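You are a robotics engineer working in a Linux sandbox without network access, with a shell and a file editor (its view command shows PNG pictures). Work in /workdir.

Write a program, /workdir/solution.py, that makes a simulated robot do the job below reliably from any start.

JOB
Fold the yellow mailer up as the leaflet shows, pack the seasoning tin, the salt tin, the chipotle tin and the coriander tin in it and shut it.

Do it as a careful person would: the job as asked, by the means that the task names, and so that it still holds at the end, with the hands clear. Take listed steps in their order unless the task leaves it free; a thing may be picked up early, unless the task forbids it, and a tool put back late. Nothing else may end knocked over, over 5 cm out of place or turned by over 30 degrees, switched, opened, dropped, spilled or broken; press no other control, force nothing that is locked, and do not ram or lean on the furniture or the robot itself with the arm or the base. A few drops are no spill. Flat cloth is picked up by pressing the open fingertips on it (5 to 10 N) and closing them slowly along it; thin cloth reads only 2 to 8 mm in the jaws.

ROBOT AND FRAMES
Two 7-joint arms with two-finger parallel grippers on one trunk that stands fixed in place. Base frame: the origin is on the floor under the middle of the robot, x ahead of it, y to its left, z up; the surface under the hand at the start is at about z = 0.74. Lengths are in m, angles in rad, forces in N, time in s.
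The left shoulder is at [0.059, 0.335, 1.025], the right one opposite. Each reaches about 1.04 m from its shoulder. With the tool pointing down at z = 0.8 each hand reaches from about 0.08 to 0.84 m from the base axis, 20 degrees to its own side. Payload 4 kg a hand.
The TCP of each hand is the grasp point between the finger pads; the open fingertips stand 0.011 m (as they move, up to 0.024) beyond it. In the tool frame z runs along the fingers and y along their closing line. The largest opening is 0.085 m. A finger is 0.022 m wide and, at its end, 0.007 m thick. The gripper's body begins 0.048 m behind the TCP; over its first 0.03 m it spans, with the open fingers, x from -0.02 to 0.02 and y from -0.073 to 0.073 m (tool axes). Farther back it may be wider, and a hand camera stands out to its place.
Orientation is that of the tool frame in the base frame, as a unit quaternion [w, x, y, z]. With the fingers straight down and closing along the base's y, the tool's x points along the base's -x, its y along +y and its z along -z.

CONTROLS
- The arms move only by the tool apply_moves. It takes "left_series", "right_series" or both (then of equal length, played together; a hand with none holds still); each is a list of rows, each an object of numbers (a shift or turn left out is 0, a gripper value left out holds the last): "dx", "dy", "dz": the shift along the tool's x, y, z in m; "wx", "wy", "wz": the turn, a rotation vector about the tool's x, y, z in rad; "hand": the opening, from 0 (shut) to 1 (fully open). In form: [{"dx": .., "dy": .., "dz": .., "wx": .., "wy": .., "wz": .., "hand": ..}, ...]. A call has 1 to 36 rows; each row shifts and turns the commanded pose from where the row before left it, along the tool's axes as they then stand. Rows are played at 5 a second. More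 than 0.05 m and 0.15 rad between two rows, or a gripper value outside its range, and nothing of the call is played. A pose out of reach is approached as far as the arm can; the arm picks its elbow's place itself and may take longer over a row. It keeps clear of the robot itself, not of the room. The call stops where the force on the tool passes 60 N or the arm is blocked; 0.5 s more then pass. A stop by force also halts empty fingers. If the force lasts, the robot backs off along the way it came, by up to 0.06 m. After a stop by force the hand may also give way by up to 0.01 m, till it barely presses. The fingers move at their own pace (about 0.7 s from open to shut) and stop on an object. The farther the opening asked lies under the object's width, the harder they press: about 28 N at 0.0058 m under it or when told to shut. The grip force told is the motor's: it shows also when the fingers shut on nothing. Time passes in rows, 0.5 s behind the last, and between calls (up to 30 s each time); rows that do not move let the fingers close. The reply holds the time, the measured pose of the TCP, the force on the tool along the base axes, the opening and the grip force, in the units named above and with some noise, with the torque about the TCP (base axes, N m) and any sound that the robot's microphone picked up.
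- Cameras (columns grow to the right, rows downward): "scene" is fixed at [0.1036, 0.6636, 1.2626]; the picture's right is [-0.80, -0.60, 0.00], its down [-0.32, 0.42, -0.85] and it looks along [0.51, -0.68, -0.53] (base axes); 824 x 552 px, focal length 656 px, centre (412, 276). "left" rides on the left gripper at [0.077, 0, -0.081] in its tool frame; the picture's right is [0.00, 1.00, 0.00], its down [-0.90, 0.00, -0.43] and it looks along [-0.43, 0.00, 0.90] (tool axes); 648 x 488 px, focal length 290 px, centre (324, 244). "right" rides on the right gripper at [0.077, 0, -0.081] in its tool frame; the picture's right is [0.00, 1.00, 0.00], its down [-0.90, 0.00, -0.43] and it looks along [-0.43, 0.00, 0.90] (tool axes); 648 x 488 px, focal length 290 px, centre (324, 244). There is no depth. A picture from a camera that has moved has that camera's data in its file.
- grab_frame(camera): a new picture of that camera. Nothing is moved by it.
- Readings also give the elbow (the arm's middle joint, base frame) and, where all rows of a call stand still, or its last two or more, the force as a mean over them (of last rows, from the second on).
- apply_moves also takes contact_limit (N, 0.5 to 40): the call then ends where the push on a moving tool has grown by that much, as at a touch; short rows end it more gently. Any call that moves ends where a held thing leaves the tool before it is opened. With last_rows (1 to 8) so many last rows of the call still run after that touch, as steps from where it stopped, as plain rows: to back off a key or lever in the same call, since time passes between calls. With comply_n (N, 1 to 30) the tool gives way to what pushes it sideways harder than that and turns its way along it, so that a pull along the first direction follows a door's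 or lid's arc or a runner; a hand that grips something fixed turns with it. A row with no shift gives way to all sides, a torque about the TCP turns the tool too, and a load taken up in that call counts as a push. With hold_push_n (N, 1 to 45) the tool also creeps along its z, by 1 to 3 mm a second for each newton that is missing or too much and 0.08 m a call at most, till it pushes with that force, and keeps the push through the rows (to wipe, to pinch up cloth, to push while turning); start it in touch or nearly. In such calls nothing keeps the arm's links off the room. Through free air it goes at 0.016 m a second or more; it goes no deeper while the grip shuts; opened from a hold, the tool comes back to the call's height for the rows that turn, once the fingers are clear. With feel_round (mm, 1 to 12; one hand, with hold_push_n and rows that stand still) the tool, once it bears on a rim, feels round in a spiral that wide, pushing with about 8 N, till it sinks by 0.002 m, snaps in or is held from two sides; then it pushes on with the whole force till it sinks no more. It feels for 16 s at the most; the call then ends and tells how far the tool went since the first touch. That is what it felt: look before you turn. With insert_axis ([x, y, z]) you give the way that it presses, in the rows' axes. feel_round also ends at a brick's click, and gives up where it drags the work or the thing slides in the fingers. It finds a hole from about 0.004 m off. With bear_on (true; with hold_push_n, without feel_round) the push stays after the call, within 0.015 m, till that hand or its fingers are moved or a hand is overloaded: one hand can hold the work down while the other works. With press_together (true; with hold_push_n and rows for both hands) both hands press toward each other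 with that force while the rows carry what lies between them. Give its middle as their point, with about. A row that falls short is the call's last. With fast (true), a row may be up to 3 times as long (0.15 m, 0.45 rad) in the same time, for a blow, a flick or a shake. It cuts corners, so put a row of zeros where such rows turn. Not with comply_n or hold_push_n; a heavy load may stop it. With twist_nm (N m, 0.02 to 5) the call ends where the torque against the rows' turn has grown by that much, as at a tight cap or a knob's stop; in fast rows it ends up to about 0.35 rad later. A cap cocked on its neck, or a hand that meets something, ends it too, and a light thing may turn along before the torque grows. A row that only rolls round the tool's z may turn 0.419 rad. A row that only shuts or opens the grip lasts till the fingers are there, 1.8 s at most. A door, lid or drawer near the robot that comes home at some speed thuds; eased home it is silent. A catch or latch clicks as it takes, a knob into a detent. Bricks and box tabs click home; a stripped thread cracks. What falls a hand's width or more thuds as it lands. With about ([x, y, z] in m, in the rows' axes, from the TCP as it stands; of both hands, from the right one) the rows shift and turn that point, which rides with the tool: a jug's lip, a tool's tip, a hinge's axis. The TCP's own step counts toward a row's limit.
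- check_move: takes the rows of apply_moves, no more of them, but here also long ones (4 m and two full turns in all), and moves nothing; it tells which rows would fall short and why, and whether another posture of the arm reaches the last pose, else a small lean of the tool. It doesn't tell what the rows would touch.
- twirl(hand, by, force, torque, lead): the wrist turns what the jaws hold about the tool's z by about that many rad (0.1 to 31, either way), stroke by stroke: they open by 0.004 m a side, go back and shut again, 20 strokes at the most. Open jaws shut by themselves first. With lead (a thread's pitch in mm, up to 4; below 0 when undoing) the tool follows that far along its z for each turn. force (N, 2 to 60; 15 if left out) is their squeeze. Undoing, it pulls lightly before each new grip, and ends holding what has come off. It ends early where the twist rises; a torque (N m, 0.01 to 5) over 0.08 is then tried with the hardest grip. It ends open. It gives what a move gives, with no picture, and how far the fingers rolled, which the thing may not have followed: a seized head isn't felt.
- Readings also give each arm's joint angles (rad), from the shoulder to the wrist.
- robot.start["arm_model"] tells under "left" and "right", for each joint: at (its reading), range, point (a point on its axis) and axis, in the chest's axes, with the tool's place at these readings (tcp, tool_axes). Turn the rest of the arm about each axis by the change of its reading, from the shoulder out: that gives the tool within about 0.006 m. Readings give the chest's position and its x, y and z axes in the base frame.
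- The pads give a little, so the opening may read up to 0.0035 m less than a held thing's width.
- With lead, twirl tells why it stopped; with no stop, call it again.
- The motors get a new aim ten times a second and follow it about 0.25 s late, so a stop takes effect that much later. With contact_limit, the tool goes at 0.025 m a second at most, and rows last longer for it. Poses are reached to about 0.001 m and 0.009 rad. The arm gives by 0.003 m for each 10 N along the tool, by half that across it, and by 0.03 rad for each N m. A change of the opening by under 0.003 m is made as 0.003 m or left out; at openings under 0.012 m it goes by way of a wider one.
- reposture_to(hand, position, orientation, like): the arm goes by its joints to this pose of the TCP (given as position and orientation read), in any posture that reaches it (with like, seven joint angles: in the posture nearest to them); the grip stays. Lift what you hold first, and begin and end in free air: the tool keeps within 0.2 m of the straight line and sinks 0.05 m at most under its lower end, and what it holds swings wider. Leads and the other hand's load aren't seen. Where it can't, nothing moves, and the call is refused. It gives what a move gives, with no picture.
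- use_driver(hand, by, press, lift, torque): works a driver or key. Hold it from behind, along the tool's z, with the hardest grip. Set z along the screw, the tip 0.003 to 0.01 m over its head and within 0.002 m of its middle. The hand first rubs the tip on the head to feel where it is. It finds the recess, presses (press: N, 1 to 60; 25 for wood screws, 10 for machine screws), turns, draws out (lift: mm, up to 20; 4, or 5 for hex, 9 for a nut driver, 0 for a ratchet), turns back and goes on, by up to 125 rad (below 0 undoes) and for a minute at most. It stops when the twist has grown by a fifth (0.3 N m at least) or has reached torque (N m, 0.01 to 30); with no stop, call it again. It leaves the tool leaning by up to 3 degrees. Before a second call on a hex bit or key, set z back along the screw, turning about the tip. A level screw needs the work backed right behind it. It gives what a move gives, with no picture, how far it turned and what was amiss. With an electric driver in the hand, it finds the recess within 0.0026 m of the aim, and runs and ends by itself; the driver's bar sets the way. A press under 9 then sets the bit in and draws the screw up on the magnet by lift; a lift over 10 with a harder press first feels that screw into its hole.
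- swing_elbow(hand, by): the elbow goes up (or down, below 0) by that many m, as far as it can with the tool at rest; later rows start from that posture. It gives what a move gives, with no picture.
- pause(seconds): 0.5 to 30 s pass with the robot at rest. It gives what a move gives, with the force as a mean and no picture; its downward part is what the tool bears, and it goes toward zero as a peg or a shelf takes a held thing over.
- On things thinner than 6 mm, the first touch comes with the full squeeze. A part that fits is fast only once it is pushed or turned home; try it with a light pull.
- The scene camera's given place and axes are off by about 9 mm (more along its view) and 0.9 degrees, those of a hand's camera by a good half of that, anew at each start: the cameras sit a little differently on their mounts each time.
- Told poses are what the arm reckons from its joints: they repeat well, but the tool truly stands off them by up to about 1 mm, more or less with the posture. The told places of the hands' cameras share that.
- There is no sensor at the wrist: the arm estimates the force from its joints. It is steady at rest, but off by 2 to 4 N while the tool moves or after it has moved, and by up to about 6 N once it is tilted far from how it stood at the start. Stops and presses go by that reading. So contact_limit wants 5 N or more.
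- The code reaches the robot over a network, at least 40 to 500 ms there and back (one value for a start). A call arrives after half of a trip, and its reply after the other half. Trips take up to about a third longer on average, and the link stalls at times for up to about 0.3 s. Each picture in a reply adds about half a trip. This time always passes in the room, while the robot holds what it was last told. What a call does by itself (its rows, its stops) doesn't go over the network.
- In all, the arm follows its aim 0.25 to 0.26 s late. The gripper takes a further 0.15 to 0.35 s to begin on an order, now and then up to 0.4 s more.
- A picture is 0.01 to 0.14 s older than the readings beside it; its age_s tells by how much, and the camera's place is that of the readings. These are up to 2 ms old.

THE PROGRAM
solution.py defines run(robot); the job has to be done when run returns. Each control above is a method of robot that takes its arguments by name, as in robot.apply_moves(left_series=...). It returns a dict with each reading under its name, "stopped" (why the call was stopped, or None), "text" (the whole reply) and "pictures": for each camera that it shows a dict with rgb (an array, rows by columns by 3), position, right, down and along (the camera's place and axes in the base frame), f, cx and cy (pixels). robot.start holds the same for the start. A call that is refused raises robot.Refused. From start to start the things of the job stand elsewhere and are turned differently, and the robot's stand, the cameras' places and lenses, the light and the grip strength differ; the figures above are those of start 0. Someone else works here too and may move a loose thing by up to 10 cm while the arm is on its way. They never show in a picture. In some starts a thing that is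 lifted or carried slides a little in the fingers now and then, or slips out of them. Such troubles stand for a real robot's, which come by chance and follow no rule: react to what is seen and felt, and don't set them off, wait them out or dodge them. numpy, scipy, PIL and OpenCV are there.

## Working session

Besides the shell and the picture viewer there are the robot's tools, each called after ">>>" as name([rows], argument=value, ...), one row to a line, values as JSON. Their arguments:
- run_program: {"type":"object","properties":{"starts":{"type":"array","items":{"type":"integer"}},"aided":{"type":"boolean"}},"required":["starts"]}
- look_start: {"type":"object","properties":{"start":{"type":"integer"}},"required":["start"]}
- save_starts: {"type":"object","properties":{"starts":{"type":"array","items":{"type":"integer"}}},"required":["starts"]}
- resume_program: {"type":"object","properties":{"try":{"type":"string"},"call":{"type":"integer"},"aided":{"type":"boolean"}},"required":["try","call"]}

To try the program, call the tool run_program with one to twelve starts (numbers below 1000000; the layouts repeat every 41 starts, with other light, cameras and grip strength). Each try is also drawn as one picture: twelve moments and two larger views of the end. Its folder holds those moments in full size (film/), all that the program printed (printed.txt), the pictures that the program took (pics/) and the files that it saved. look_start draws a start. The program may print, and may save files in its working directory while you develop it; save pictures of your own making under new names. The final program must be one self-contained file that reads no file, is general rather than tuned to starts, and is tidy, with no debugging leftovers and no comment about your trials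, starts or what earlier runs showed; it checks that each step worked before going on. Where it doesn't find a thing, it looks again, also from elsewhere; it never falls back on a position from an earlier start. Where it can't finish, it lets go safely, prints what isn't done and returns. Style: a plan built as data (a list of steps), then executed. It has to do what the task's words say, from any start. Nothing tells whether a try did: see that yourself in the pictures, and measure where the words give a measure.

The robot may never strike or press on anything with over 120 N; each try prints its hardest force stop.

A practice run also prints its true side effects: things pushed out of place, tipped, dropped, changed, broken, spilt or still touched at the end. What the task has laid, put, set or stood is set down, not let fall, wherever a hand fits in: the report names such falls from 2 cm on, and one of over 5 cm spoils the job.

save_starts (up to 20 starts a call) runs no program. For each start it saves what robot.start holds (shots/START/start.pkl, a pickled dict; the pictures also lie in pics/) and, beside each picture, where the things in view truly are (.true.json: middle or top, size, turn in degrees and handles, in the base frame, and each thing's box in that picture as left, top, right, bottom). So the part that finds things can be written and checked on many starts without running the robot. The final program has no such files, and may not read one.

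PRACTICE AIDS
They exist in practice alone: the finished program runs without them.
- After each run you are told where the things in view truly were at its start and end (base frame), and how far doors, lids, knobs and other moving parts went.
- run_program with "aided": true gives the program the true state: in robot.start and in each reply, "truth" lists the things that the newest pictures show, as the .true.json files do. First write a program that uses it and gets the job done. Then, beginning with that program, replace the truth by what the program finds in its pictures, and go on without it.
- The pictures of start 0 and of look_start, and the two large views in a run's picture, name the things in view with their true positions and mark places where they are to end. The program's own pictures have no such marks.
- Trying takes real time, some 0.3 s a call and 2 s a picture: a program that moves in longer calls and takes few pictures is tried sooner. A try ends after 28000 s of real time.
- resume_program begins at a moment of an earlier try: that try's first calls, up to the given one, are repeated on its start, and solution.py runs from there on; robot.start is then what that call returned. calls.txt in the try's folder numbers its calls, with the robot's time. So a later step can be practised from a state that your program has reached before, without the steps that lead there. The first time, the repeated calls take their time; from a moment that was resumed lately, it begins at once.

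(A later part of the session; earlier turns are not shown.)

>>> run_program(starts=[2,3,4,7,11,16,23,27], aided=true)

```text
start 2: the program ran to its end; ended at 1082 s after 575 calls; force stops 0; side effects: none; picture: runs/063_start2/film.png
truly, at the start (base frame, m): yellow mailer middle [0.41, -0.113, 0.741], turned -114.0 degrees; seasoning tin middle [0.591, 0.117, 0.749], turned -10.0 degrees; yellow mailer inside top [0.414, -0.114, 0.743], turned -114.0 degrees; salt tin middle [0.607, 0.02, 0.749], turned -146.0 degrees; chipotle tin middle [0.459, -0.425, 0.749], turned 79.0 degrees; coriander tin middle [0.597, -0.368, 0.749], turned -147.0 degrees; yellow mailer right lid wing middle [0.516, -0.267, 0.741], turned to 0.0 degrees (shut 90.0, open 0.0); yellow mailer right back ear middle [0.439, -0.243, 0.741], turned to 0.0 degrees (shut 90.0, open 0.0); yellow mailer tuck flap middle [0.625, -0.208, 0.741], turned to -0.0 degrees (shut 90.0, open 0.0); yellow mailer right inner wall middle [0.337, -0.278, 0.741], turned to -0.0 degrees (shut 90.0, open 0.0); yellow mailer right wall top middle [0.349, -0.25, 0.741], turned to -0.0 degrees (shut 90.0, open 0.0); yellow mailer lid middle [0.556, -0.177, 0.741], turned to -0.0 degrees (shut 90.0, open 0.0); yellow mailer right outer wall middle [0.362, -0.22, 0.741], turned to -0.0 degrees (shut 90.0, open 0.0); yellow mailer back wall middle [0.484, -0.145, 0.741], turned to -0.0 degrees (shut 90.0, open 0.0)
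truly, at the end (base frame, m): yellow mailer left wall top middle [0.461, 0.086, 0.799], turned to 94.0 degrees (shut 90.0, open 0.0); yellow mailer right wall top middle [0.46, -0.084, 0.799], turned to 90.5 degrees (shut 90.0, open 0.0); yellow mailer left outer wall middle [0.461, 0.09, 0.771], turned to 89.5 degrees (shut 90.0, open 0.0); yellow mailer right outer wall middle [0.46, -0.087, 0.771], turned to 89.5 degrees (shut 90.0, open 0.0); yellow mailer left inner wall middle [0.461, 0.083, 0.771], turned to 85.3 degrees (shut 90.0, open 0.0); yellow mailer left lid wing middle [0.462, 0.074, 0.777], turned to 101.9 degrees (shut 90.0, open 0.0); yellow mailer right inner wall middle [0.46, -0.08, 0.771], turned to 88.8 degrees (shut 90.0, open 0.0); yellow mailer right lid wing middle [0.461, -0.071, 0.777], turned to 102.0 degrees (shut 90.0, open 0.0); yellow mailer lid middle [0.461, 0.001, 0.797], turned to 91.5 degrees (shut 90.0, open 0.0); yellow mailer front wall middle [0.409, 0.002, 0.77], turned to 89.3 degrees (shut 90.0, open 0.0); yellow mailer tuck flap middle [0.412, 0.002, 0.769], turned to 88.0 degrees (shut 90.0, open 0.0); yellow mailer back wall middle [0.511, 0.001, 0.771], turned to 91.2 degrees (shut 90.0, open 0.0)
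truly, parts that move: yellow mailer right lid wing turns from 90 (shut) to 0 (open) degrees: 0 at the start, -5.4 to 172 on the way, 102 at the end; yellow mailer right back ear turns from 90 (shut) to 0 (open) degrees: 0 at the start, -34.4 to 140.8 on the way, 89.4 at the end; yellow mailer tuck flap turns from 90 (shut) to 0 (open) degrees: -0 at the start, -0 to 116 on the way, 88 at the end; yellow mailer right inner wall turns from 90 (shut) to 0 (open) degrees: -0 at the start, -0 to 109.4 on the way, 88.8 at the end; yellow mailer right wall top turns from 90 (shut) to 0 (open) degrees: -0 at the start, -0.9 to 95.2 on the way, 90.5 at the end; yellow mailer lid turns from 90 (shut) to 0 (open) degrees: -0 at the start, -0.1 to 91.5 on the way, 91.5 at the end; yellow mailer right outer wall turns from 90 (shut) to 0 (open) degrees: -0 at the start, -0 to 90.5 on the way, 89.5 at the end; yellow mailer back wall turns from 90 (shut) to 0 (open) degrees: -0 at the start, -0 to 150 on the way, 91.2 at the end

start 3: the program ran to its end; ended at 1232 s after 607 calls; force stops 0; side effects: none; picture: runs/063_start3/film.png
truly, at the start (base frame, m): yellow mailer middle [0.487, -0.006, 0.741], turned -162.0 degrees; seasoning tin middle [0.629, 0.193, 0.749], turned 115.0 degrees; yellow mailer inside top [0.488, -0.01, 0.743], turned -162.0 degrees; salt tin middle [0.52, 0.314, 0.749], turned -158.0 degrees; chipotle tin middle [0.598, -0.332, 0.749], turned -165.0 degrees; coriander tin middle [0.367, -0.251, 0.749], turned 46.0 degrees; yellow mailer tuck flap middle [0.559, -0.23, 0.741], turned to -0.0 degrees (shut 90.0, open 0.0); yellow mailer right lid wing middle [0.442, -0.188, 0.741], turned to 0.0 degrees (shut 90.0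, open 0.0); yellow mailer lid middle [0.536, -0.158, 0.741], turned to -0.0 degrees (shut 90.0, open 0.0); yellow mailer back wall middle [0.512, -0.083, 0.741], turned to -0.0 degrees (shut 90.0, open 0.0); yellow mailer right back ear middle [0.409, -0.114, 0.741], turned to 0.0 degrees (shut 90.0, open 0.0); yellow mailer left lid wing middle [0.629, -0.128, 0.741], turned to 0.0 degrees (shut 90.0, open 0.0); yellow mailer front wall middle [0.462, 0.07, 0.741], turned to 0.0 degrees (shut 90.0, open 0.0); yellow mailer left back ear middle [0.613, -0.049, 0.741], turned to 0.0 degrees (shut 90.0, open 0.0); yellow mailer right outer wall middle [0.375, -0.042, 0.741], turned to -0.0 degrees (shut 90.0, open 0.0); yellow mailer right front ear middle [0.36, 0.036, 0.741], turned to -0.0 degrees (shut 90.0, open 0.0)
truly, at the end (base frame, m): yellow mailer left wall top middle [0.459, 0.087, 0.799], turned to 94.0 degrees (shut 90.0, open 0.0); yellow mailer right wall top middle [0.465, -0.083, 0.799], turned to 90.5 degrees (shut 90.0, open 0.0); yellow mailer left outer wall middle [0.458, 0.091, 0.771], turned to 89.5 degrees (shut 90.0, open 0.0); yellow mailer right outer wall middle [0.465, -0.086, 0.771], turned to 89.5 degrees (shut 90.0, open 0.0); yellow mailer left inner wall middle [0.459, 0.084, 0.771], turned to 85.3 degrees (shut 90.0, open 0.0); yellow mailer left lid wing middle [0.46, 0.075, 0.776], turned to 100.5 degrees (shut 90.0, open 0.0); yellow mailer right inner wall middle [0.465, -0.079, 0.771], turned to 88.7 degrees (shut 90.0, open 0.0); yellow mailer right lid wing middle [0.466, -0.07, 0.777], turned to 102.3 degrees (shut 90.0, open 0.0); yellow mailer lid middle [0.462, 0.002, 0.797], turned to 91.5 degrees (shut 90.0, open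 0.0); yellow mailer front wall middle [0.41, 0.0, 0.77], turned to 89.3 degrees (shut 90.0, open 0.0); yellow mailer tuck flap middle [0.413, 0.0, 0.769], turned to 88.0 degrees (shut 90.0, open 0.0); yellow mailer back wall middle [0.513, 0.004, 0.771], turned to 91.2 degrees (shut 90.0, open 0.0); leaflet middle [0.808, -0.009, 0.873], turned -91.0 degrees
truly, parts that move: yellow mailer tuck flap turns from 90 (shut) to 0 (open) degrees: -0 at the start, -0 to 113.2 on the way, 88 at the end; yellow mailer right lid wing turns from 90 (shut) to 0 (open) degrees: 0 at the start, -5.1 to 172 on the way, 102.3 at the end; yellow mailer lid turns from 90 (shut) to 0 (open) degrees: -0 at the start, -0.1 to 91.5 on the way, 91.5 at the end; yellow mailer back wall turns from 90 (shut) to 0 (open) degrees: -0 at the start, -0.1 to 148.7 on the way, 91.2 at the end; yellow mailer right back ear turns from 90 (shut) to 0 (open) degrees: 0 at the start, -29 to 142.4 on the way, 89.4 at the end; yellow mailer left lid wing turns from 90 (shut) to 0 (open) degrees: 0 at the start, 0 to 168.8 on the way, 100.5 at the end; yellow mailer front wall turns from 90 (shut) to 0 (open) degrees: 0 at the start, 0 to 148.4 on the way, 89.3 at the end; yellow mailer left back ear turns from 90 (shut) to 0 (open) degrees: 0 at the start, -29 to 149.9 on the way, 89.5 at the end

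start 4: the program ran to its end; ended at 1090 s after 605 calls; force stops 0; side effects: none; picture: runs/063_start4/film.png
truly, at the start (base frame, m): yellow mailer middle [0.323, 0.076, 0.741], turned -101.0 degrees; seasoning tin middle [0.401, 0.327, 0.749], turned 63.0 degrees; yellow mailer inside top [0.326, 0.075, 0.743], turned -101.0 degrees; salt tin middle [0.527, 0.253, 0.749], turned -177.0 degrees; chipotle tin middle [0.326, -0.233, 0.749], turned 168.0 degrees; coriander tin middle [0.52, -0.125, 0.749], turned -82.0 degrees; yellow mailer right lid wing middle [0.462, -0.05, 0.741], turned to 0.0 degrees (shut 90.0, open 0.0); yellow mailer left back ear middle [0.42, 0.167, 0.741], turned to 0.0 degrees (shut 90.0, open 0.0); yellow mailer left lid wing middle [0.498, 0.143, 0.741], turned to 0.0 degrees (shut 90.0, open 0.0); yellow mailer left inner wall middle [0.356, 0.254, 0.741], turned to -0.0 degrees (shut 90.0, open 0.0); yellow mailer tuck flap middle [0.553, 0.033, 0.741], turned to -0.0 degrees (shut 90.0, open 0.0); yellow mailer right back ear middle [0.381, -0.044, 0.741], turned to 0.0 degrees (shut 90.0, open 0.0); yellow mailer left wall top middle [0.35, 0.223, 0.741], turned to -0.0 degrees (shut 90.0, open 0.0); yellow mailer left outer wall middle [0.344, 0.191, 0.741], turned to -0.0 degrees (shut 90.0, open 0.0); yellow mailer lid middle [0.479, 0.047, 0.741], turned to -0.0 degrees (shut 90.0, open 0.0); leaflet middle [0.716, 0.084, 0.873], turned -97.0 degrees
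truly, at the end (base frame, m): yellow mailer right wall top middle [0.447, -0.081, 0.799], turned to 94.0 degrees (shut 90.0, open 0.0); yellow mailer left wall top middle [0.442, 0.09, 0.799], turned to 91.6 degrees (shut 90.0, open 0.0); yellow mailer right outer wall middle [0.447, -0.084, 0.771], turned to 89.5 degrees (shut 90.0, open 0.0); yellow mailer left outer wall middle [0.442, 0.093, 0.771], turned to 89.5 degrees (shut 90.0, open 0.0); yellow mailer right inner wall middle [0.447, -0.077, 0.771], turned to 85.3 degrees (shut 90.0, open 0.0); yellow mailer left inner wall middle [0.442, 0.086, 0.771], turned to 87.7 degrees (shut 90.0, open 0.0); yellow mailer right lid wing middle [0.448, -0.068, 0.777], turned to 102.1 degrees (shut 90.0, open 0.0); yellow mailer left lid wing middle [0.444, 0.077, 0.777], turned to 102.1 degrees (shut 90.0, open 0.0); yellow mailer lid middle [0.445, 0.004, 0.797], turned to 91.5 degrees (shut 90.0, open 0.0); yellow mailer front wall middle [0.393, 0.003, 0.77], turned to 89.3 degrees (shut 90.0, open 0.0); yellow mailer tuck flap middle [0.396, 0.003, 0.769], turned to 88.0 degrees (shut 90.0, open 0.0); yellow mailer back wall middle [0.495, 0.006, 0.771], turned to 91.2 degrees (shut 90.0, open 0.0); leaflet middle [0.716, 0.084, 0.873], turned -97.0 degrees
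truly, parts that move: yellow mailer right lid wing turns from 90 (shut) to 0 (open) degrees: 0 at the start, -0.9 to 172 on the way, 102.1 at the end; yellow mailer left back ear turns from 90 (shut) to 0 (open) degrees: 0 at the start, -28.5 to 147.7 on the way, 89.5 at the end; yellow mailer left lid wing turns from 90 (shut) to 0 (open) degrees: 0 at the start, 0 to 172 on the way, 102.1 at the end; yellow mailer left inner wall turns from 90 (shut) to 0 (open) degrees: -0 at the start, -0 to 109.7 on the way, 87.7 at the end; yellow mailer tuck flap turns from 90 (shut) to 0 (open) degrees: -0 at the start, -0 to 114.8 on the way, 88 at the end; yellow mailer right back ear turns from 90 (shut) to 0 (open) degrees: 0 at the start, -28.5 to 146 on the way, 89.5 at the end; yellow mailer left wall top turns from 90 (shut) to 0 (open) degrees: -0 at the start, -0 to 99 on the way, 91.6 at the end; yellow mailer left outer wall turns from 90 (shut) to 0 (open) degrees: -0 at the start, -0 to 90.4 on the way, 89.5 at the end

start 7: the program ran to its end; ended at 1102 s after 616 calls; force stops 0; side effects: none; picture: runs/063_start7/film.png
truly, at the start (base frame, m): yellow mailer middle [0.505, -0.003, 0.741], turned 150.0 degrees; seasoning tin middle [0.341, 0.206, 0.749], turned -101.0 degrees; yellow mailer inside top [0.503, -0.006, 0.743], turned 150.0 degrees; salt tin middle [0.516, 0.265, 0.749], turned -66.0 degrees; chipotle tin middle [0.617, -0.321, 0.749], turned 114.0 degrees; coriander tin middle [0.618, -0.219, 0.749], turned 155.0 degrees; yellow mailer left lid wing middle [0.509, -0.19, 0.741], turned to 0.0 degrees (shut 90.0, open 0.0); yellow mailer left back ear middle [0.558, -0.126, 0.741], turned to 0.0 degrees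 (shut 90.0, open 0.0); yellow mailer lid middle [0.424, -0.141, 0.741], turned to -0.0 degrees (shut 90.0, open 0.0); yellow mailer tuck flap middle [0.386, -0.205, 0.741], turned to -0.0 degrees (shut 90.0, open 0.0); yellow mailer back wall middle [0.464, -0.073, 0.741], turned to -0.0 degrees (shut 90.0, open 0.0); yellow mailer left outer wall middle [0.606, -0.062, 0.741], turned to -0.0 degrees (shut 90.0, open 0.0); yellow mailer left wall top middle [0.634, -0.079, 0.741], turned to -0.0 degrees (shut 90.0, open 0.0); yellow mailer left inner wall middle [0.661, -0.095, 0.741], turned to -0.0 degrees (shut 90.0, open 0.0); yellow mailer right front ear middle [0.452, 0.12, 0.741], turned to -0.0 degrees (shut 90.0, open 0.0); yellow mailer right lid wing middle [0.34, -0.091, 0.741], turned to 0.0 degrees (shut 90.0, open 0.0)
truly, at the end (base frame, m): yellow mailer middle [0.464, 0.017, 0.741], turned -91.0 degrees; yellow mailer left wall top middle [0.465, 0.102, 0.799], turned to 94.1 degrees (shut 90.0, open 0.0); yellow mailer right wall top middle [0.463, -0.068, 0.799], turned to 93.9 degrees (shut 90.0, open 0.0); yellow mailer left outer wall middle [0.465, 0.105, 0.771], turned to 89.5 degrees (shut 90.0, open 0.0); yellow mailer right outer wall middle [0.463, -0.072, 0.771], turned to 89.5 degrees (shut 90.0, open 0.0); yellow mailer left inner wall middle [0.465, 0.098, 0.771], turned to 85.1 degrees (shut 90.0, open 0.0); yellow mailer left lid wing middle [0.466, 0.091, 0.776], turned to 99.0 degrees (shut 90.0, open 0.0); yellow mailer right inner wall middle [0.463, -0.065, 0.771], turned to 85.4 degrees (shut 90.0, open 0.0); yellow mailer right lid wing middle [0.464, -0.056, 0.777], turned to 102.1 degrees (shut 90.0, open 0.0); yellow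 mailer lid middle [0.464, 0.017, 0.797], turned to 91.5 degrees (shut 90.0, open 0.0); yellow mailer front wall middle [0.412, 0.017, 0.77], turned to 89.3 degrees (shut 90.0, open 0.0); yellow mailer tuck flap middle [0.415, 0.017, 0.769], turned to 88.0 degrees (shut 90.0, open 0.0); yellow mailer back wall middle [0.515, 0.016, 0.771], turned to 91.2 degrees (shut 90.0, open 0.0)
truly, parts that move: yellow mailer left lid wing turns from 90 (shut) to 0 (open) degrees: 0 at the start, 0 to 166.7 on the way, 99 at the end; yellow mailer left back ear turns from 90 (shut) to 0 (open) degrees: 0 at the start, -28.3 to 147.4 on the way, 89.5 at the end; yellow mailer lid turns from 90 (shut) to 0 (open) degrees: -0 at the start, -0 to 91.5 on the way, 91.5 at the end; yellow mailer tuck flap turns from 90 (shut) to 0 (open) degrees: -0 at the start, -0 to 116 on the way, 88 at the end; yellow mailer back wall turns from 90 (shut) to 0 (open) degrees: -0 at the start, -0 to 148.5 on the way, 91.2 at the end; yellow mailer left outer wall turns from 90 (shut) to 0 (open) degrees: -0 at the start, -0 to 90.4 on the way, 89.5 at the end; yellow mailer left wall top turns from 90 (shut) to 0 (open) degrees: -0 at the start, -0.6 to 98.9 on the way, 94.1 at the end; yellow mailer left inner wall turns from 90 (shut) to 0 (open) degrees: -0 at the start, -0 to 99.4 on the way, 85.1 at the end

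start 11: the program ran to its end; ended at 1161 s after 669 calls; force stops 0; side effects: none; picture: runs/063_start11/film.png
truly, at the start (base frame, m): yellow mailer middle [0.376, 0.036, 0.741], turned -41.0 degrees; seasoning tin middle [0.325, 0.393, 0.749], turned 85.0 degrees; yellow mailer inside top [0.379, 0.039, 0.743], turned -41.0 degrees; salt tin middle [0.299, 0.287, 0.749], turned -135.0 degrees; chipotle tin middle [0.323, -0.211, 0.749], turned 7.0 degrees; coriander tin middle [0.478, -0.184, 0.749], turned 120.0 degrees; yellow mailer right inner wall middle [0.514, -0.083, 0.741], turned to -0.0 degrees (shut 90.0, open 0.0); yellow mailer right wall top middle [0.49, -0.062, 0.741], turned to -0.0 degrees (shut 90.0, open 0.0); yellow mailer right outer wall middle [0.465, -0.041, 0.741], turned to -0.0 degrees (shut 90.0, open 0.0); yellow mailer tuck flap middle [0.53, 0.213, 0.741], turned to -0.0 degrees (shut 90.0, open 0.0); yellow mailer right back ear middle [0.509, 0.026, 0.741], turned to 0.0 degrees (shut 90.0, open 0.0); yellow mailer right front ear middle [0.406, -0.094, 0.741], turned to -0.0 degrees (shut 90.0, open 0.0); yellow mailer lid middle [0.481, 0.157, 0.741], turned to -0.0 degrees (shut 90.0, open 0.0); yellow mailer left lid wing middle [0.407, 0.221, 0.741], turned to 0.0 degrees (shut 90.0, open 0.0); yellow mailer right lid wing middle [0.555, 0.093, 0.741], turned to 0.0 degrees (shut 90.0, open 0.0); leaflet middle [0.749, 0.115, 0.873], turned -103.0 degrees
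truly, at the end (base frame, m): yellow mailer right wall top middle [0.474, -0.084, 0.799], turned to 94.0 degrees (shut 90.0, open 0.0); yellow mailer left wall top middle [0.471, 0.086, 0.799], turned to 91.8 degrees (shut 90.0, open 0.0); yellow mailer right outer wall middle [0.474, -0.087, 0.771], turned to 89.5 degrees (shut 90.0, open 0.0); yellow mailer left outer wall middle [0.471, 0.09, 0.771], turned to 89.5 degrees (shut 90.0, open 0.0); yellow mailer right inner wall middle [0.474, -0.08, 0.771], turned to 85.3 degrees (shut 90.0, open 0.0); yellow mailer left lid wing middle [0.472, 0.076, 0.776], turned to 95.1 degrees (shut 90.0, open 0.0); yellow mailer right lid wing middle [0.475, -0.071, 0.777], turned to 101.9 degrees (shut 90.0, open 0.0); yellow mailer left inner wall middle [0.471, 0.083, 0.771], turned to 87.5 degrees (shut 90.0, open 0.0); yellow mailer lid middle [0.473, 0.001, 0.797], turned to 91.5 degrees (shut 90.0, open 0.0); yellow mailer front wall middle [0.421, 0.0, 0.77], turned to 89.3 degrees (shut 90.0, open 0.0); yellow mailer tuck flap middle [0.424, 0.0, 0.769], turned to 88.0 degrees (shut 90.0, open 0.0); yellow mailer back wall middle [0.523, 0.002, 0.771], turned to 91.2 degrees (shut 90.0, open 0.0); leaflet middle [0.749, 0.115, 0.873], turned -103.0 degrees
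truly, parts that move: yellow mailer right inner wall turns from 90 (shut) to 0 (open) degrees: -0 at the start, -0 to 109.6 on the way, 85.3 at the end; yellow mailer right wall top turns from 90 (shut) to 0 (open) degrees: -0 at the start, -1 to 99.2 on the way, 94 at the end; yellow mailer right outer wall turns from 90 (shut) to 0 (open) degrees: -0 at the start, -0 to 90.4 on the way, 89.5 at the end; yellow mailer tuck flap turns from 90 (shut) to 0 (open) degrees: -0 at the start, -0 to 116 on the way, 88 at the end; yellow mailer right back ear turns from 90 (shut) to 0 (open) degrees: 0 at the start, -40.6 to 148.4 on the way, 89.5 at the end; yellow mailer right front ear turns from 90 (shut) to 0 (open) degrees: -0 at the start, -25.1 to 149 on the way, 89.4 at the end; yellow mailer lid turns from 90 (shut) to 0 (open) degrees: -0 at the start, -0 to 91.5 on the way, 91.5 at the end; yellow mailer left lid wing turns from 90 (shut) to 0 (open) degrees: 0 at the start, 0 to 160.5 on the way, 95.1 at the end

start 16: the program ran to its end; ended at 1273 s after 649 calls; force stops 0; side effects: none; picture: runs/063_start16/film.png
truly, at the start (base frame, m): yellow mailer middle [0.431, -0.007, 0.741], turned 37.0 degrees; seasoning tin middle [0.498, 0.289, 0.749], turned 78.0 degrees; yellow mailer inside top [0.429, -0.004, 0.743], turned 37.0 degrees; salt tin middle [0.573, 0.274, 0.749], turned -7.0 degrees; chipotle tin middle [0.249, -0.219, 0.749], turned 175.0 degrees; coriander tin middle [0.47, -0.218, 0.749], turned -105.0 degrees; yellow mailer right back ear middle [0.47, 0.12, 0.741], turned to 0.0 degrees (shut 90.0, open 0.0); yellow mailer right lid wing middle [0.414, 0.179, 0.741], turned to 0.0 degrees (shut 90.0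, open 0.0); yellow mailer right inner wall middle [0.576, 0.102, 0.741], turned to -0.0 degrees (shut 90.0, open 0.0); yellow mailer right wall top middle [0.551, 0.083, 0.741], turned to -0.0 degrees (shut 90.0, open 0.0); yellow mailer right outer wall middle [0.525, 0.063, 0.741], turned to -0.0 degrees (shut 90.0, open 0.0); yellow mailer back wall middle [0.383, 0.057, 0.741], turned to -0.0 degrees (shut 90.0, open 0.0); yellow mailer lid middle [0.336, 0.12, 0.741], turned to -0.0 degrees (shut 90.0, open 0.0); leaflet middle [0.747, 0.058, 0.873], turned -81.0 degrees; yellow mailer right front ear middle [0.565, -0.006, 0.741], turned to -0.0 degrees (shut 90.0, open 0.0); yellow mailer left front ear middle [0.393, -0.135, 0.741], turned to -0.0 degrees (shut 90.0, open 0.0)
truly, at the end (base frame, m): yellow mailer left wall top middle [0.456, 0.088, 0.799], turned to 94.0 degrees (shut 90.0, open 0.0); yellow mailer right wall top middle [0.459, -0.083, 0.799], turned to 93.8 degrees (shut 90.0, open 0.0); yellow mailer left outer wall middle [0.456, 0.091, 0.771], turned to 89.5 degrees (shut 90.0, open 0.0); yellow mailer right outer wall middle [0.459, -0.086, 0.771], turned to 89.5 degrees (shut 90.0, open 0.0); yellow mailer left inner wall middle [0.456, 0.084, 0.771], turned to 85.3 degrees (shut 90.0, open 0.0); yellow mailer left lid wing middle [0.457, 0.076, 0.776], turned to 98.7 degrees (shut 90.0, open 0.0); yellow mailer right inner wall middle [0.459, -0.079, 0.771], turned to 85.5 degrees (shut 90.0, open 0.0); yellow mailer right lid wing middle [0.46, -0.071, 0.776], turned to 98.4 degrees (shut 90.0, open 0.0); yellow mailer lid middle [0.458, 0.003, 0.797], turned to 91.5 degrees (shut 90.0, open 0.0); yellow mailer front wall middle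 [0.406, 0.002, 0.77], turned to 89.3 degrees (shut 90.0, open 0.0); yellow mailer tuck flap middle [0.409, 0.002, 0.769], turned to 88.1 degrees (shut 90.0, open 0.0); yellow mailer back wall middle [0.508, 0.003, 0.771], turned to 91.2 degrees (shut 90.0, open 0.0); leaflet middle [0.747, 0.058, 0.873], turned -81.0 degrees
truly, parts that move: yellow mailer right back ear turns from 90 (shut) to 0 (open) degrees: 0 at the start, -35.8 to 146.8 on the way, 89.5 at the end; yellow mailer right lid wing turns from 90 (shut) to 0 (open) degrees: 0 at the start, -4.5 to 165.7 on the way, 98.4 at the end; yellow mailer right inner wall turns from 90 (shut) to 0 (open) degrees: -0 at the start, -0 to 109.8 on the way, 85.5 at the end; yellow mailer right wall top turns from 90 (shut) to 0 (open) degrees: -0 at the start, -0.7 to 98.9 on the way, 93.8 at the end; yellow mailer right outer wall turns from 90 (shut) to 0 (open) degrees: -0 at the start, -0 to 90.4 on the way, 89.5 at the end; yellow mailer back wall turns from 90 (shut) to 0 (open) degrees: -0 at the start, -0 to 150.3 on the way, 91.2 at the end; yellow mailer lid turns from 90 (shut) to 0 (open) degrees: -0 at the start, -0.1 to 91.5 on the way, 91.5 at the end; yellow mailer right front ear turns from 90 (shut) to 0 (open) degrees: -0 at the start, -27.8 to 148.4 on the way, 89.4 at the end

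start 23: the program ran to its end; ended at 1087 s after 589 calls; force stops 0; side effects: none; picture: runs/063_start23/film.png
truly, at the start (base frame, m): yellow mailer middle [0.314, 0.012, 0.741], turned -95.0 degrees; seasoning tin middle [0.468, 0.323, 0.749], turned -138.0 degrees; yellow mailer inside top [0.318, 0.012, 0.743], turned -95.0 degrees; salt tin middle [0.526, 0.196, 0.749], turned 35.0 degrees; chipotle tin middle [0.639, -0.26, 0.749], turned 162.0 degrees; coriander tin middle [0.406, -0.202, 0.749], turned 122.0 degrees; yellow mailer left lid wing middle [0.481, 0.096, 0.741], turned to 0.0 degrees (shut 90.0, open 0.0); yellow mailer left back ear middle [0.402, 0.112, 0.741], turned to 0.0 degrees (shut 90.0, open 0.0); yellow mailer left inner wall middle [0.329, 0.193, 0.741], turned to -0.0 degrees (shut 90.0, open 0.0); yellow mailer left wall top middle [0.327, 0.161, 0.741], turned to -0.0 degrees (shut 90.0, open 0.0); yellow mailer left outer wall middle [0.324, 0.129, 0.741], turned to -0.0 degrees (shut 90.0, open 0.0); yellow mailer lid middle [0.473, -0.001, 0.741], turned to -0.0 degrees (shut 90.0, open 0.0); yellow mailer right lid wing middle [0.465, -0.099, 0.741], turned to 0.0 degrees (shut 90.0, open 0.0); yellow mailer right back ear middle [0.384, -0.102, 0.741], turned to 0.0 degrees (shut 90.0, open 0.0); yellow mailer tuck flap middle [0.548, -0.008, 0.741], turned to -0.0 degrees (shut 90.0, open 0.0); leaflet middle [0.751, 0.053, 0.873], turned -94.0 degrees
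truly, at the end (base frame, m): yellow mailer left wall top middle [0.452, 0.088, 0.799], turned to 94.0 degrees (shut 90.0, open 0.0); yellow mailer right wall top middle [0.455, -0.082, 0.799], turned to 94.0 degrees (shut 90.0, open 0.0); yellow mailer left outer wall middle [0.452, 0.091, 0.771], turned to 89.5 degrees (shut 90.0, open 0.0); yellow mailer right outer wall middle [0.455, -0.086, 0.771], turned to 89.5 degrees (shut 90.0, open 0.0); yellow mailer left inner wall middle [0.452, 0.084, 0.771], turned to 85.3 degrees (shut 90.0, open 0.0); yellow mailer left lid wing middle [0.454, 0.076, 0.776], turned to 100.4 degrees (shut 90.0, open 0.0); yellow mailer right inner wall middle [0.455, -0.078, 0.771], turned to 85.2 degrees (shut 90.0, open 0.0); yellow mailer right lid wing middle [0.456, -0.07, 0.777], turned to 102.1 degrees (shut 90.0, open 0.0); yellow mailer lid middle [0.454, 0.003, 0.797], turned to 91.5 degrees (shut 90.0, open 0.0); yellow mailer front wall middle [0.402, 0.002, 0.77], turned to 89.3 degrees (shut 90.0, open 0.0); yellow mailer tuck flap middle [0.405, 0.002, 0.769], turned to 88.0 degrees (shut 90.0, open 0.0); yellow mailer back wall middle [0.505, 0.004, 0.771], turned to 91.2 degrees (shut 90.0, open 0.0); leaflet middle [0.751, 0.053, 0.873], turned -94.0 degrees
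truly, parts that move: yellow mailer left lid wing turns from 90 (shut) to 0 (open) degrees: 0 at the start, 0 to 169.2 on the way, 100.4 at the end; yellow mailer left back ear turns from 90 (shut) to 0 (open) degrees: 0 at the start, -35.1 to 147 on the way, 89.5 at the end; yellow mailer left inner wall turns from 90 (shut) to 0 (open) degrees: -0 at the start, -0 to 109.1 on the way, 85.3 at the end; yellow mailer left wall top turns from 90 (shut) to 0 (open) degrees: -0 at the start, -0 to 99 on the way, 94 at the end; yellow mailer left outer wall turns from 90 (shut) to 0 (open) degrees: -0 at the start, -0 to 90.4 on the way, 89.5 at the end; yellow mailer lid turns from 90 (shut) to 0 (open) degrees: -0 at the start, -0 to 91.5 on the way, 91.5 at the end; yellow mailer right lid wing turns from 90 (shut) to 0 (open) degrees: 0 at the start, -4.7 to 172 on the way, 102.1 at the end; yellow mailer right back ear turns from 90 (shut) to 0 (open) degrees: 0 at the start, -35.1 to 144.7 on the way, 89.5 at the end

start 27: the program ran to its end; ended at 1223 s after 560 calls; force stops 0; side effects: none; picture: runs/063_start27/film.png
truly, at the start (base frame, m): yellow mailer middle [0.475, -0.144, 0.741], turned -109.0 degrees; seasoning tin middle [0.412, 0.164, 0.749], turned -41.0 degrees; yellow mailer inside top [0.478, -0.145, 0.743], turned -109.0 degrees; salt tin middle [0.665, 0.001, 0.749], turned -46.0 degrees; chipotle tin middle [0.579, -0.366, 0.749], turned 98.0 degrees; coriander tin middle [0.487, -0.391, 0.749], turned -78.0 degrees; yellow mailer left front ear middle [0.434, -0.017, 0.741], turned to -0.0 degrees (shut 90.0, open 0.0); yellow mailer right lid wing middle [0.594, -0.288, 0.741], turned to 0.0 degrees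 (shut 90.0, open 0.0); yellow mailer right inner wall middle [0.416, -0.316, 0.741], turned to -0.0 degrees (shut 90.0, open 0.0); yellow mailer right back ear middle [0.515, -0.271, 0.741], turned to 0.0 degrees (shut 90.0, open 0.0); yellow mailer front wall middle [0.399, -0.118, 0.741], turned to 0.0 degrees (shut 90.0, open 0.0); yellow mailer left outer wall middle [0.512, -0.033, 0.741], turned to -0.0 degrees (shut 90.0, open 0.0); yellow mailer left wall top middle [0.523, -0.002, 0.741], turned to -0.0 degrees (shut 90.0, open 0.0); yellow mailer left inner wall middle [0.533, 0.028, 0.741], turned to -0.0 degrees (shut 90.0, open 0.0); yellow mailer right wall top middle [0.426, -0.286, 0.741], turned to -0.0 degrees (shut 90.0, open 0.0); yellow mailer right outer wall middle [0.437, -0.255, 0.741], turned to -0.0 degrees (shut 90.0, open 0.0)
truly, at the end (base frame, m): yellow mailer right wall top middle [0.465, -0.073, 0.799], turned to 93.3 degrees (shut 90.0, open 0.0); yellow mailer left wall top middle [0.466, 0.097, 0.799], turned to 93.7 degrees (shut 90.0, open 0.0); yellow mailer right outer wall middle [0.465, -0.077, 0.771], turned to 89.5 degrees (shut 90.0, open 0.0); yellow mailer left outer wall middle [0.466, 0.1, 0.771], turned to 89.5 degrees (shut 90.0, open 0.0); yellow mailer left lid wing middle [0.467, 0.086, 0.776], turned to 96.8 degrees (shut 90.0, open 0.0); yellow mailer right inner wall middle [0.465, -0.07, 0.771], turned to 86.0 degrees (shut 90.0, open 0.0); yellow mailer right lid wing middle [0.466, -0.062, 0.776], turned to 98.3 degrees (shut 90.0, open 0.0); yellow mailer left inner wall middle [0.466, 0.093, 0.771], turned to 85.5 degrees (shut 90.0, open 0.0); yellow mailer lid middle [0.466, 0.012, 0.797], turned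 to 91.5 degrees (shut 90.0, open 0.0); yellow mailer front wall middle [0.413, 0.012, 0.77], turned to 89.3 degrees (shut 90.0, open 0.0); yellow mailer tuck flap middle [0.416, 0.012, 0.769], turned to 88.0 degrees (shut 90.0, open 0.0); yellow mailer back wall middle [0.516, 0.012, 0.771], turned to 91.2 degrees (shut 90.0, open 0.0)
truly, parts that move: yellow mailer left front ear turns from 90 (shut) to 0 (open) degrees: -0 at the start, -27.1 to 149.2 on the way, 89.4 at the end; yellow mailer right lid wing turns from 90 (shut) to 0 (open) degrees: 0 at the start, -5.8 to 166.4 on the way, 98.3 at the end; yellow mailer right inner wall turns from 90 (shut) to 0 (open) degrees: -0 at the start, -0 to 108.9 on the way, 86 at the end; yellow mailer right back ear turns from 90 (shut) to 0 (open) degrees: 0 at the start, -34.2 to 144 on the way, 89.5 at the end; yellow mailer front wall turns from 90 (shut) to 0 (open) degrees: 0 at the start, 0 to 147.9 on the way, 89.3 at the end; yellow mailer left outer wall turns from 90 (shut) to 0 (open) degrees: -0 at the start, -0 to 90.4 on the way, 89.5 at the end; yellow mailer left wall top turns from 90 (shut) to 0 (open) degrees: -0 at the start, -0.6 to 99 on the way, 93.7 at the end; yellow mailer left inner wall turns from 90 (shut) to 0 (open) degrees: -0 at the start, -0 to 109.5 on the way, 85.5 at the end
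```

```bash
cd /workdir; cp final.py final_v1.py; cat > S <<'E'
#!/bin/bash
# short summary of logs
cd /workdir; for d in runs/${1}*; do echo "== $d"; grep -v 'as much as was asked\|held thing left' $d/log.txt | awk '/look#/{ if (match($0,/ERR\[[^]]*\]/)) { s=substr($0,RSTART+4,RLENGTH-5); n=split(s,a," "); m=0; for(i=1;i<=n;i++){v=a[i]<0?-a[i]:a[i]; if(v>m)m=v}; if(m>3) print }; if (/tilt/) print; next } /tin#/{ if (/None/|| $NF!=0) print; next } /heard: click/{next} /^#/{ if (/FAILED|elX=6[3-9]|mast|q3\+|q4|q5|q6|F[rl]=([5-9][0-9])/ && !/find the blank/ && !/front wall upright ok Fr=[12][0-9] Fl=5[0-3] *$/) print; next } {print}' ; done | sed 's/; the commanded.*//; s/np.float64//g; s/\. / /g; s/\.\]/]/g; s/  */ /g' | cut -c1-190
E
chmod +x S; ./S 063
```

```text
== runs/063_start11
 tin#64 coriander None true [262 443 205] 0.749 0
lay the blank square, clear of the tins: the coriander tin was lost on the way
 MOVED 54
 tin#468 salt None true [-194 468 184] 0.749 0
 INJECT 3
 lid merits 80.0 90 [(52.5, 52, 17), (75, 90, 91), (85, 90, 46), (90, 90, 49), (90, 52, 21)]
 INJECT 0
 lid merits 80.0 90 [(52.5, 52, 19), (75, 90, 89), (85, 90, 46), (90, 90, 49), (90, 52, 24)]
 INJECT 0
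 lid merits 82.5 90 [(52.5, 52, 17), (75, 90, 89), (85, 90, 46), (90, 90, 48), (90, 52, 22)]
 INJECT 0
 lid merits 82.5 90 [(52.5, 52, 17), (75, 90, 88), (85, 90, 48), (90, 90, 48), (90, 52, 23)]
#669 t=1159 1560s shut the lid FAILED Fr=7 Fl=4 
== runs/063_start16
 MOVED 116
 MOVED 139
 MOVED 133
 MOVED 88
 MOVED 36
#148 t=215 276s lay the blank square, clear of the tins ok Fr=21 Fl=29 rq4=2.43 
 INJECT 3
 lid merits 82.5 90 [(52.5, 52, 16), (75, 90, 77), (85, 90, 47), (90, 90, 48), (90, 52, 23)]
 INJECT 0
 lid merits 80.0 90 [(52.5, 52, 17), (75, 90, 68), (85, 90, 48), (90, 90, 49), (90, 52, 25)]
 INJECT 0
 lid merits 82.5 90 [(52.5, 52, 16), (75, 90, 63), (85, 90, 50), (90, 90, 49), (90, 52, 23)]
 INJECT 0
 lid merits 80.0 90 [(52.5, 52, 16), (75, 90, 64), (85, 90, 48), (90, 90, 49), (90, 52, 24)]
#649 t=1269 1710s shut the lid FAILED Fr=9 Fl=5 
== runs/063_start2
 INJECT 3
 lid merits 80.0 90 [(52.5, 52, 17), (75, 90, 89), (85, 90, 48), (90, 90, 49), (90, 52, 23)]
 INJECT 0
 lid merits 80.0 90 [(52.5, 52, 16), (75, 90, 89), (85, 90, 47), (90, 90, 49), (90, 52, 23)]
 INJECT 0
 lid merits 80.0 90 [(52.5, 52, 16), (75, 90, 90), (85, 90, 46), (90, 90, 49), (90, 52, 24)]
 INJECT 0
 lid merits 80.0 90 [(52.5, 52, 16), (75, 90, 91), (85, 90, 48), (90, 90, 48), (90, 52, 23)]
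#575 t=1079 1478s shut the lid FAILED Fr=6 Fl=9 
== runs/063_start23
#184 t=336 464s set the front wall upright ok Fr=20 Fl=54 
 INJECT -3
 lid merits 80.0 90 [(52.5, 52, 19), (75, 90, 93), (85, 90, 49), (90, 90, 50), (90, 52, 25)]
 INJECT 0
 look#510 [ -3 454 1] ERR[ 0.4 3.7 -0 ] LI=85(97) LT=94(83) RI=85(97) RT=94(83) RW=102(99)
 lid merits 80.0 90 [(52.5, 52, 18), (75, 90, 72), (85, 90, 84), (90, 90, 78), (90, 52, 54)]
 look#537 [ -3 454 1] ERR[0.2 3.9 0 ] LI=85(97) LT=94(83) RI=85(97) RT=94(83) RW=102(99)
 INJECT 0
 look#539 [ -3 454 1] ERR[ 0.3 4.1 -0 ] LI=85(97) LT=94(83) RI=85(97) RT=94(83) RW=102(99)
 lid merits 80.0 90 [(52.5, 52, 19), (75, 90, 81), (85, 90, 63), (90, 90, 49), (90, 52, 25)]
 look#563 [ -3 454 1] ERR[0.4 3.9 0 ] LI=85(97) LT=94(83) RI=85(97) RT=94(83) RW=102(99)
 INJECT 0
 look#565 [ -3 454 1] ERR[ 0.4 4 -0 ] LI=85(97) LT=94(83) RI=85(97) RT=94(83) RW=102(99)
 lid merits 82.5 90 [(52.5, 52, 18), (75, 90, 81), (85, 90, 49), (90, 90, 51), (90, 52, 26)]
#589 t=1085 1590s shut the lid FAILED Fr=9 Fl=4 
== runs/063_start27
 INJECT -3
 lid merits 80.0 90 [(52.5, 52, 19), (75, 90, 86), (85, 90, 48), (90, 90, 49), (90, 52, 26)]
 INJECT 0
 lid merits 80.0 90 [(52.5, 52, 19), (75, 90, 86), (85, 90, 49), (90, 90, 49), (90, 52, 24)]
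 INJECT 0
 lid merits 80.0 90 [(52.5, 52, 19), (75, 90, 85), (85, 90, 48), (90, 90, 49), (90, 52, 25)]
 INJECT 0
 lid merits 80.0 90 [(52.5, 52, 19), (75, 90, 88), (85, 90, 47), (90, 90, 49), (90, 52, 25)]
#560 t=1217 1635s shut the lid FAILED Fr=7 Fl=7 
== runs/063_start3
 MOVED 87
 MOVED 40
 tin#369 seasoning None true [-405 384 213] 0.749 0
 tin#373 seasoning None true [-418 375 213] 0.749 0
 INJECT -3
 lid merits 82.5 90 [(52.5, 52, 19), (75, 90, 85), (85, 90, 48), (90, 90, 50), (90, 52, 26)]
 INJECT 0
 lid merits 82.5 90 [(52.5, 52, 17), (75, 90, 87), (85, 90, 48), (90, 90, 50), (90, 52, 26)]
 INJECT 0
 lid merits 80.0 90 [(52.5, 52, 19), (75, 90, 88), (85, 90, 49), (90, 90, 48), (90, 52, 25)]
 INJECT 0
 lid merits 80.0 90 [(52.5, 52, 20), (75, 90, 90), (85, 90, 49), (90, 90, 49), (90, 52, 25)]
#607 t=1226 1603s shut the lid FAILED Fr=9 Fl=4 
== runs/063_start4
#134 t=200 280s raise the back wall ok Fr=39 Fl=40 rq4=2.43 rq7=3.04 
#156 t=253 346s set the back wall upright ok Fr=45 Fl=20 rq4=2.45 rq7=3.04 
#171 t=269 375s slide the mailer to the middle ok Fr=24 Fl=24 rq4=2.42 lq4=2.43 
 INJECT 3
 lid merits 80.0 90 [(52.5, 52, 20), (75, 90, 90), (85, 90, 48), (90, 90, 48), (90, 52, 23)]
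 INJECT 0
 lid merits 80.0 90 [(52.5, 52, 20), (75, 90, 88), (85, 90, 47), (90, 90, 50), (90, 52, 25)]
 INJECT 0
 lid merits 82.5 90 [(52.5, 52, 19), (75, 90, 90), (85, 90, 47), (90, 90, 50), (90, 52, 24)]
 INJECT 0
 lid merits 80.0 90 [(52.5, 52, 18), (75, 90, 89), (85, 90, 47), (90, 90, 49), (90, 52, 26)]
#605 t=1087 1565s shut the lid FAILED Fr=9 Fl=3 
== runs/063_start7
 MOVED 110
 MOVED 120
 MOVED 91
 MOVED 33
 INJECT -3
 lid merits 82.5 90 [(52.5, 52, 18), (75, 90, 86), (85, 90, 47), (90, 90, 47), (90, 52, 22)]
 INJECT 0
 lid merits 80.0 90 [(52.5, 52, 17), (75, 90, 87), (85, 90, 48), (90, 90, 47), (90, 52, 25)]
 INJECT 0
 lid merits 80.0 90 [(52.5, 52, 18), (75, 90, 81), (85, 90, 55), (90, 90, 48), (90, 52, 23)]
 INJECT 0
 lid merits 80.0 90 [(52.5, 52, 18), (75, 90, 81), (85, 90, 56), (90, 90, 48), (90, 52, 23)]
#616 t=1100 1510s shut the lid FAILED Fr=8 Fl=6 
```

```bash
cd /workdir && ls && wc -l src/*.py && cat build.sh && cat stub_full.py && ls runs | tail -20
```

```text
J
L
S
__pycache__
an.py
build.sh
data.py
dev.py
devrun.py
ed.py
el.py
el2.py
el3.py
el4.py
fake.py
final.py
final_v1.py
g2.py
geo.py
ik.py
jj.py
kit.py
model.py
mont.py
pics
rec.py
runs
shots
solution.py
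src
st1.py
st2.py
st3.py
start0
stub_full.py
summ.py
t1.py
t2.py
vl.py
vm.py
vt.py
wl.py
wl2.py
xp.py
  144 src/a_geo.py
  156 src/b_arms.py
  353 src/c_eyes.py
  140 src/d_job.py
  280 src/e_prepare.py
  399 src/f_fold.py
   78 src/g_plan.py
 1550 total
#!/bin/bash
cd /workdir; cat src/[a-z]_*.py > final.py; python3 -c "import final"
import sys; sys.path.insert(0,'/workdir')
from devrun import main
def run(robot): main(robot)
058_start0
058_start1
058_start8
059_start8
060_start8
061_start1
061_start13
061_start20
061_start24
061_start28
061_start5
062_start20
063_start11
063_start16
063_start2
063_start23
063_start27
063_start3
063_start4
063_start7
```

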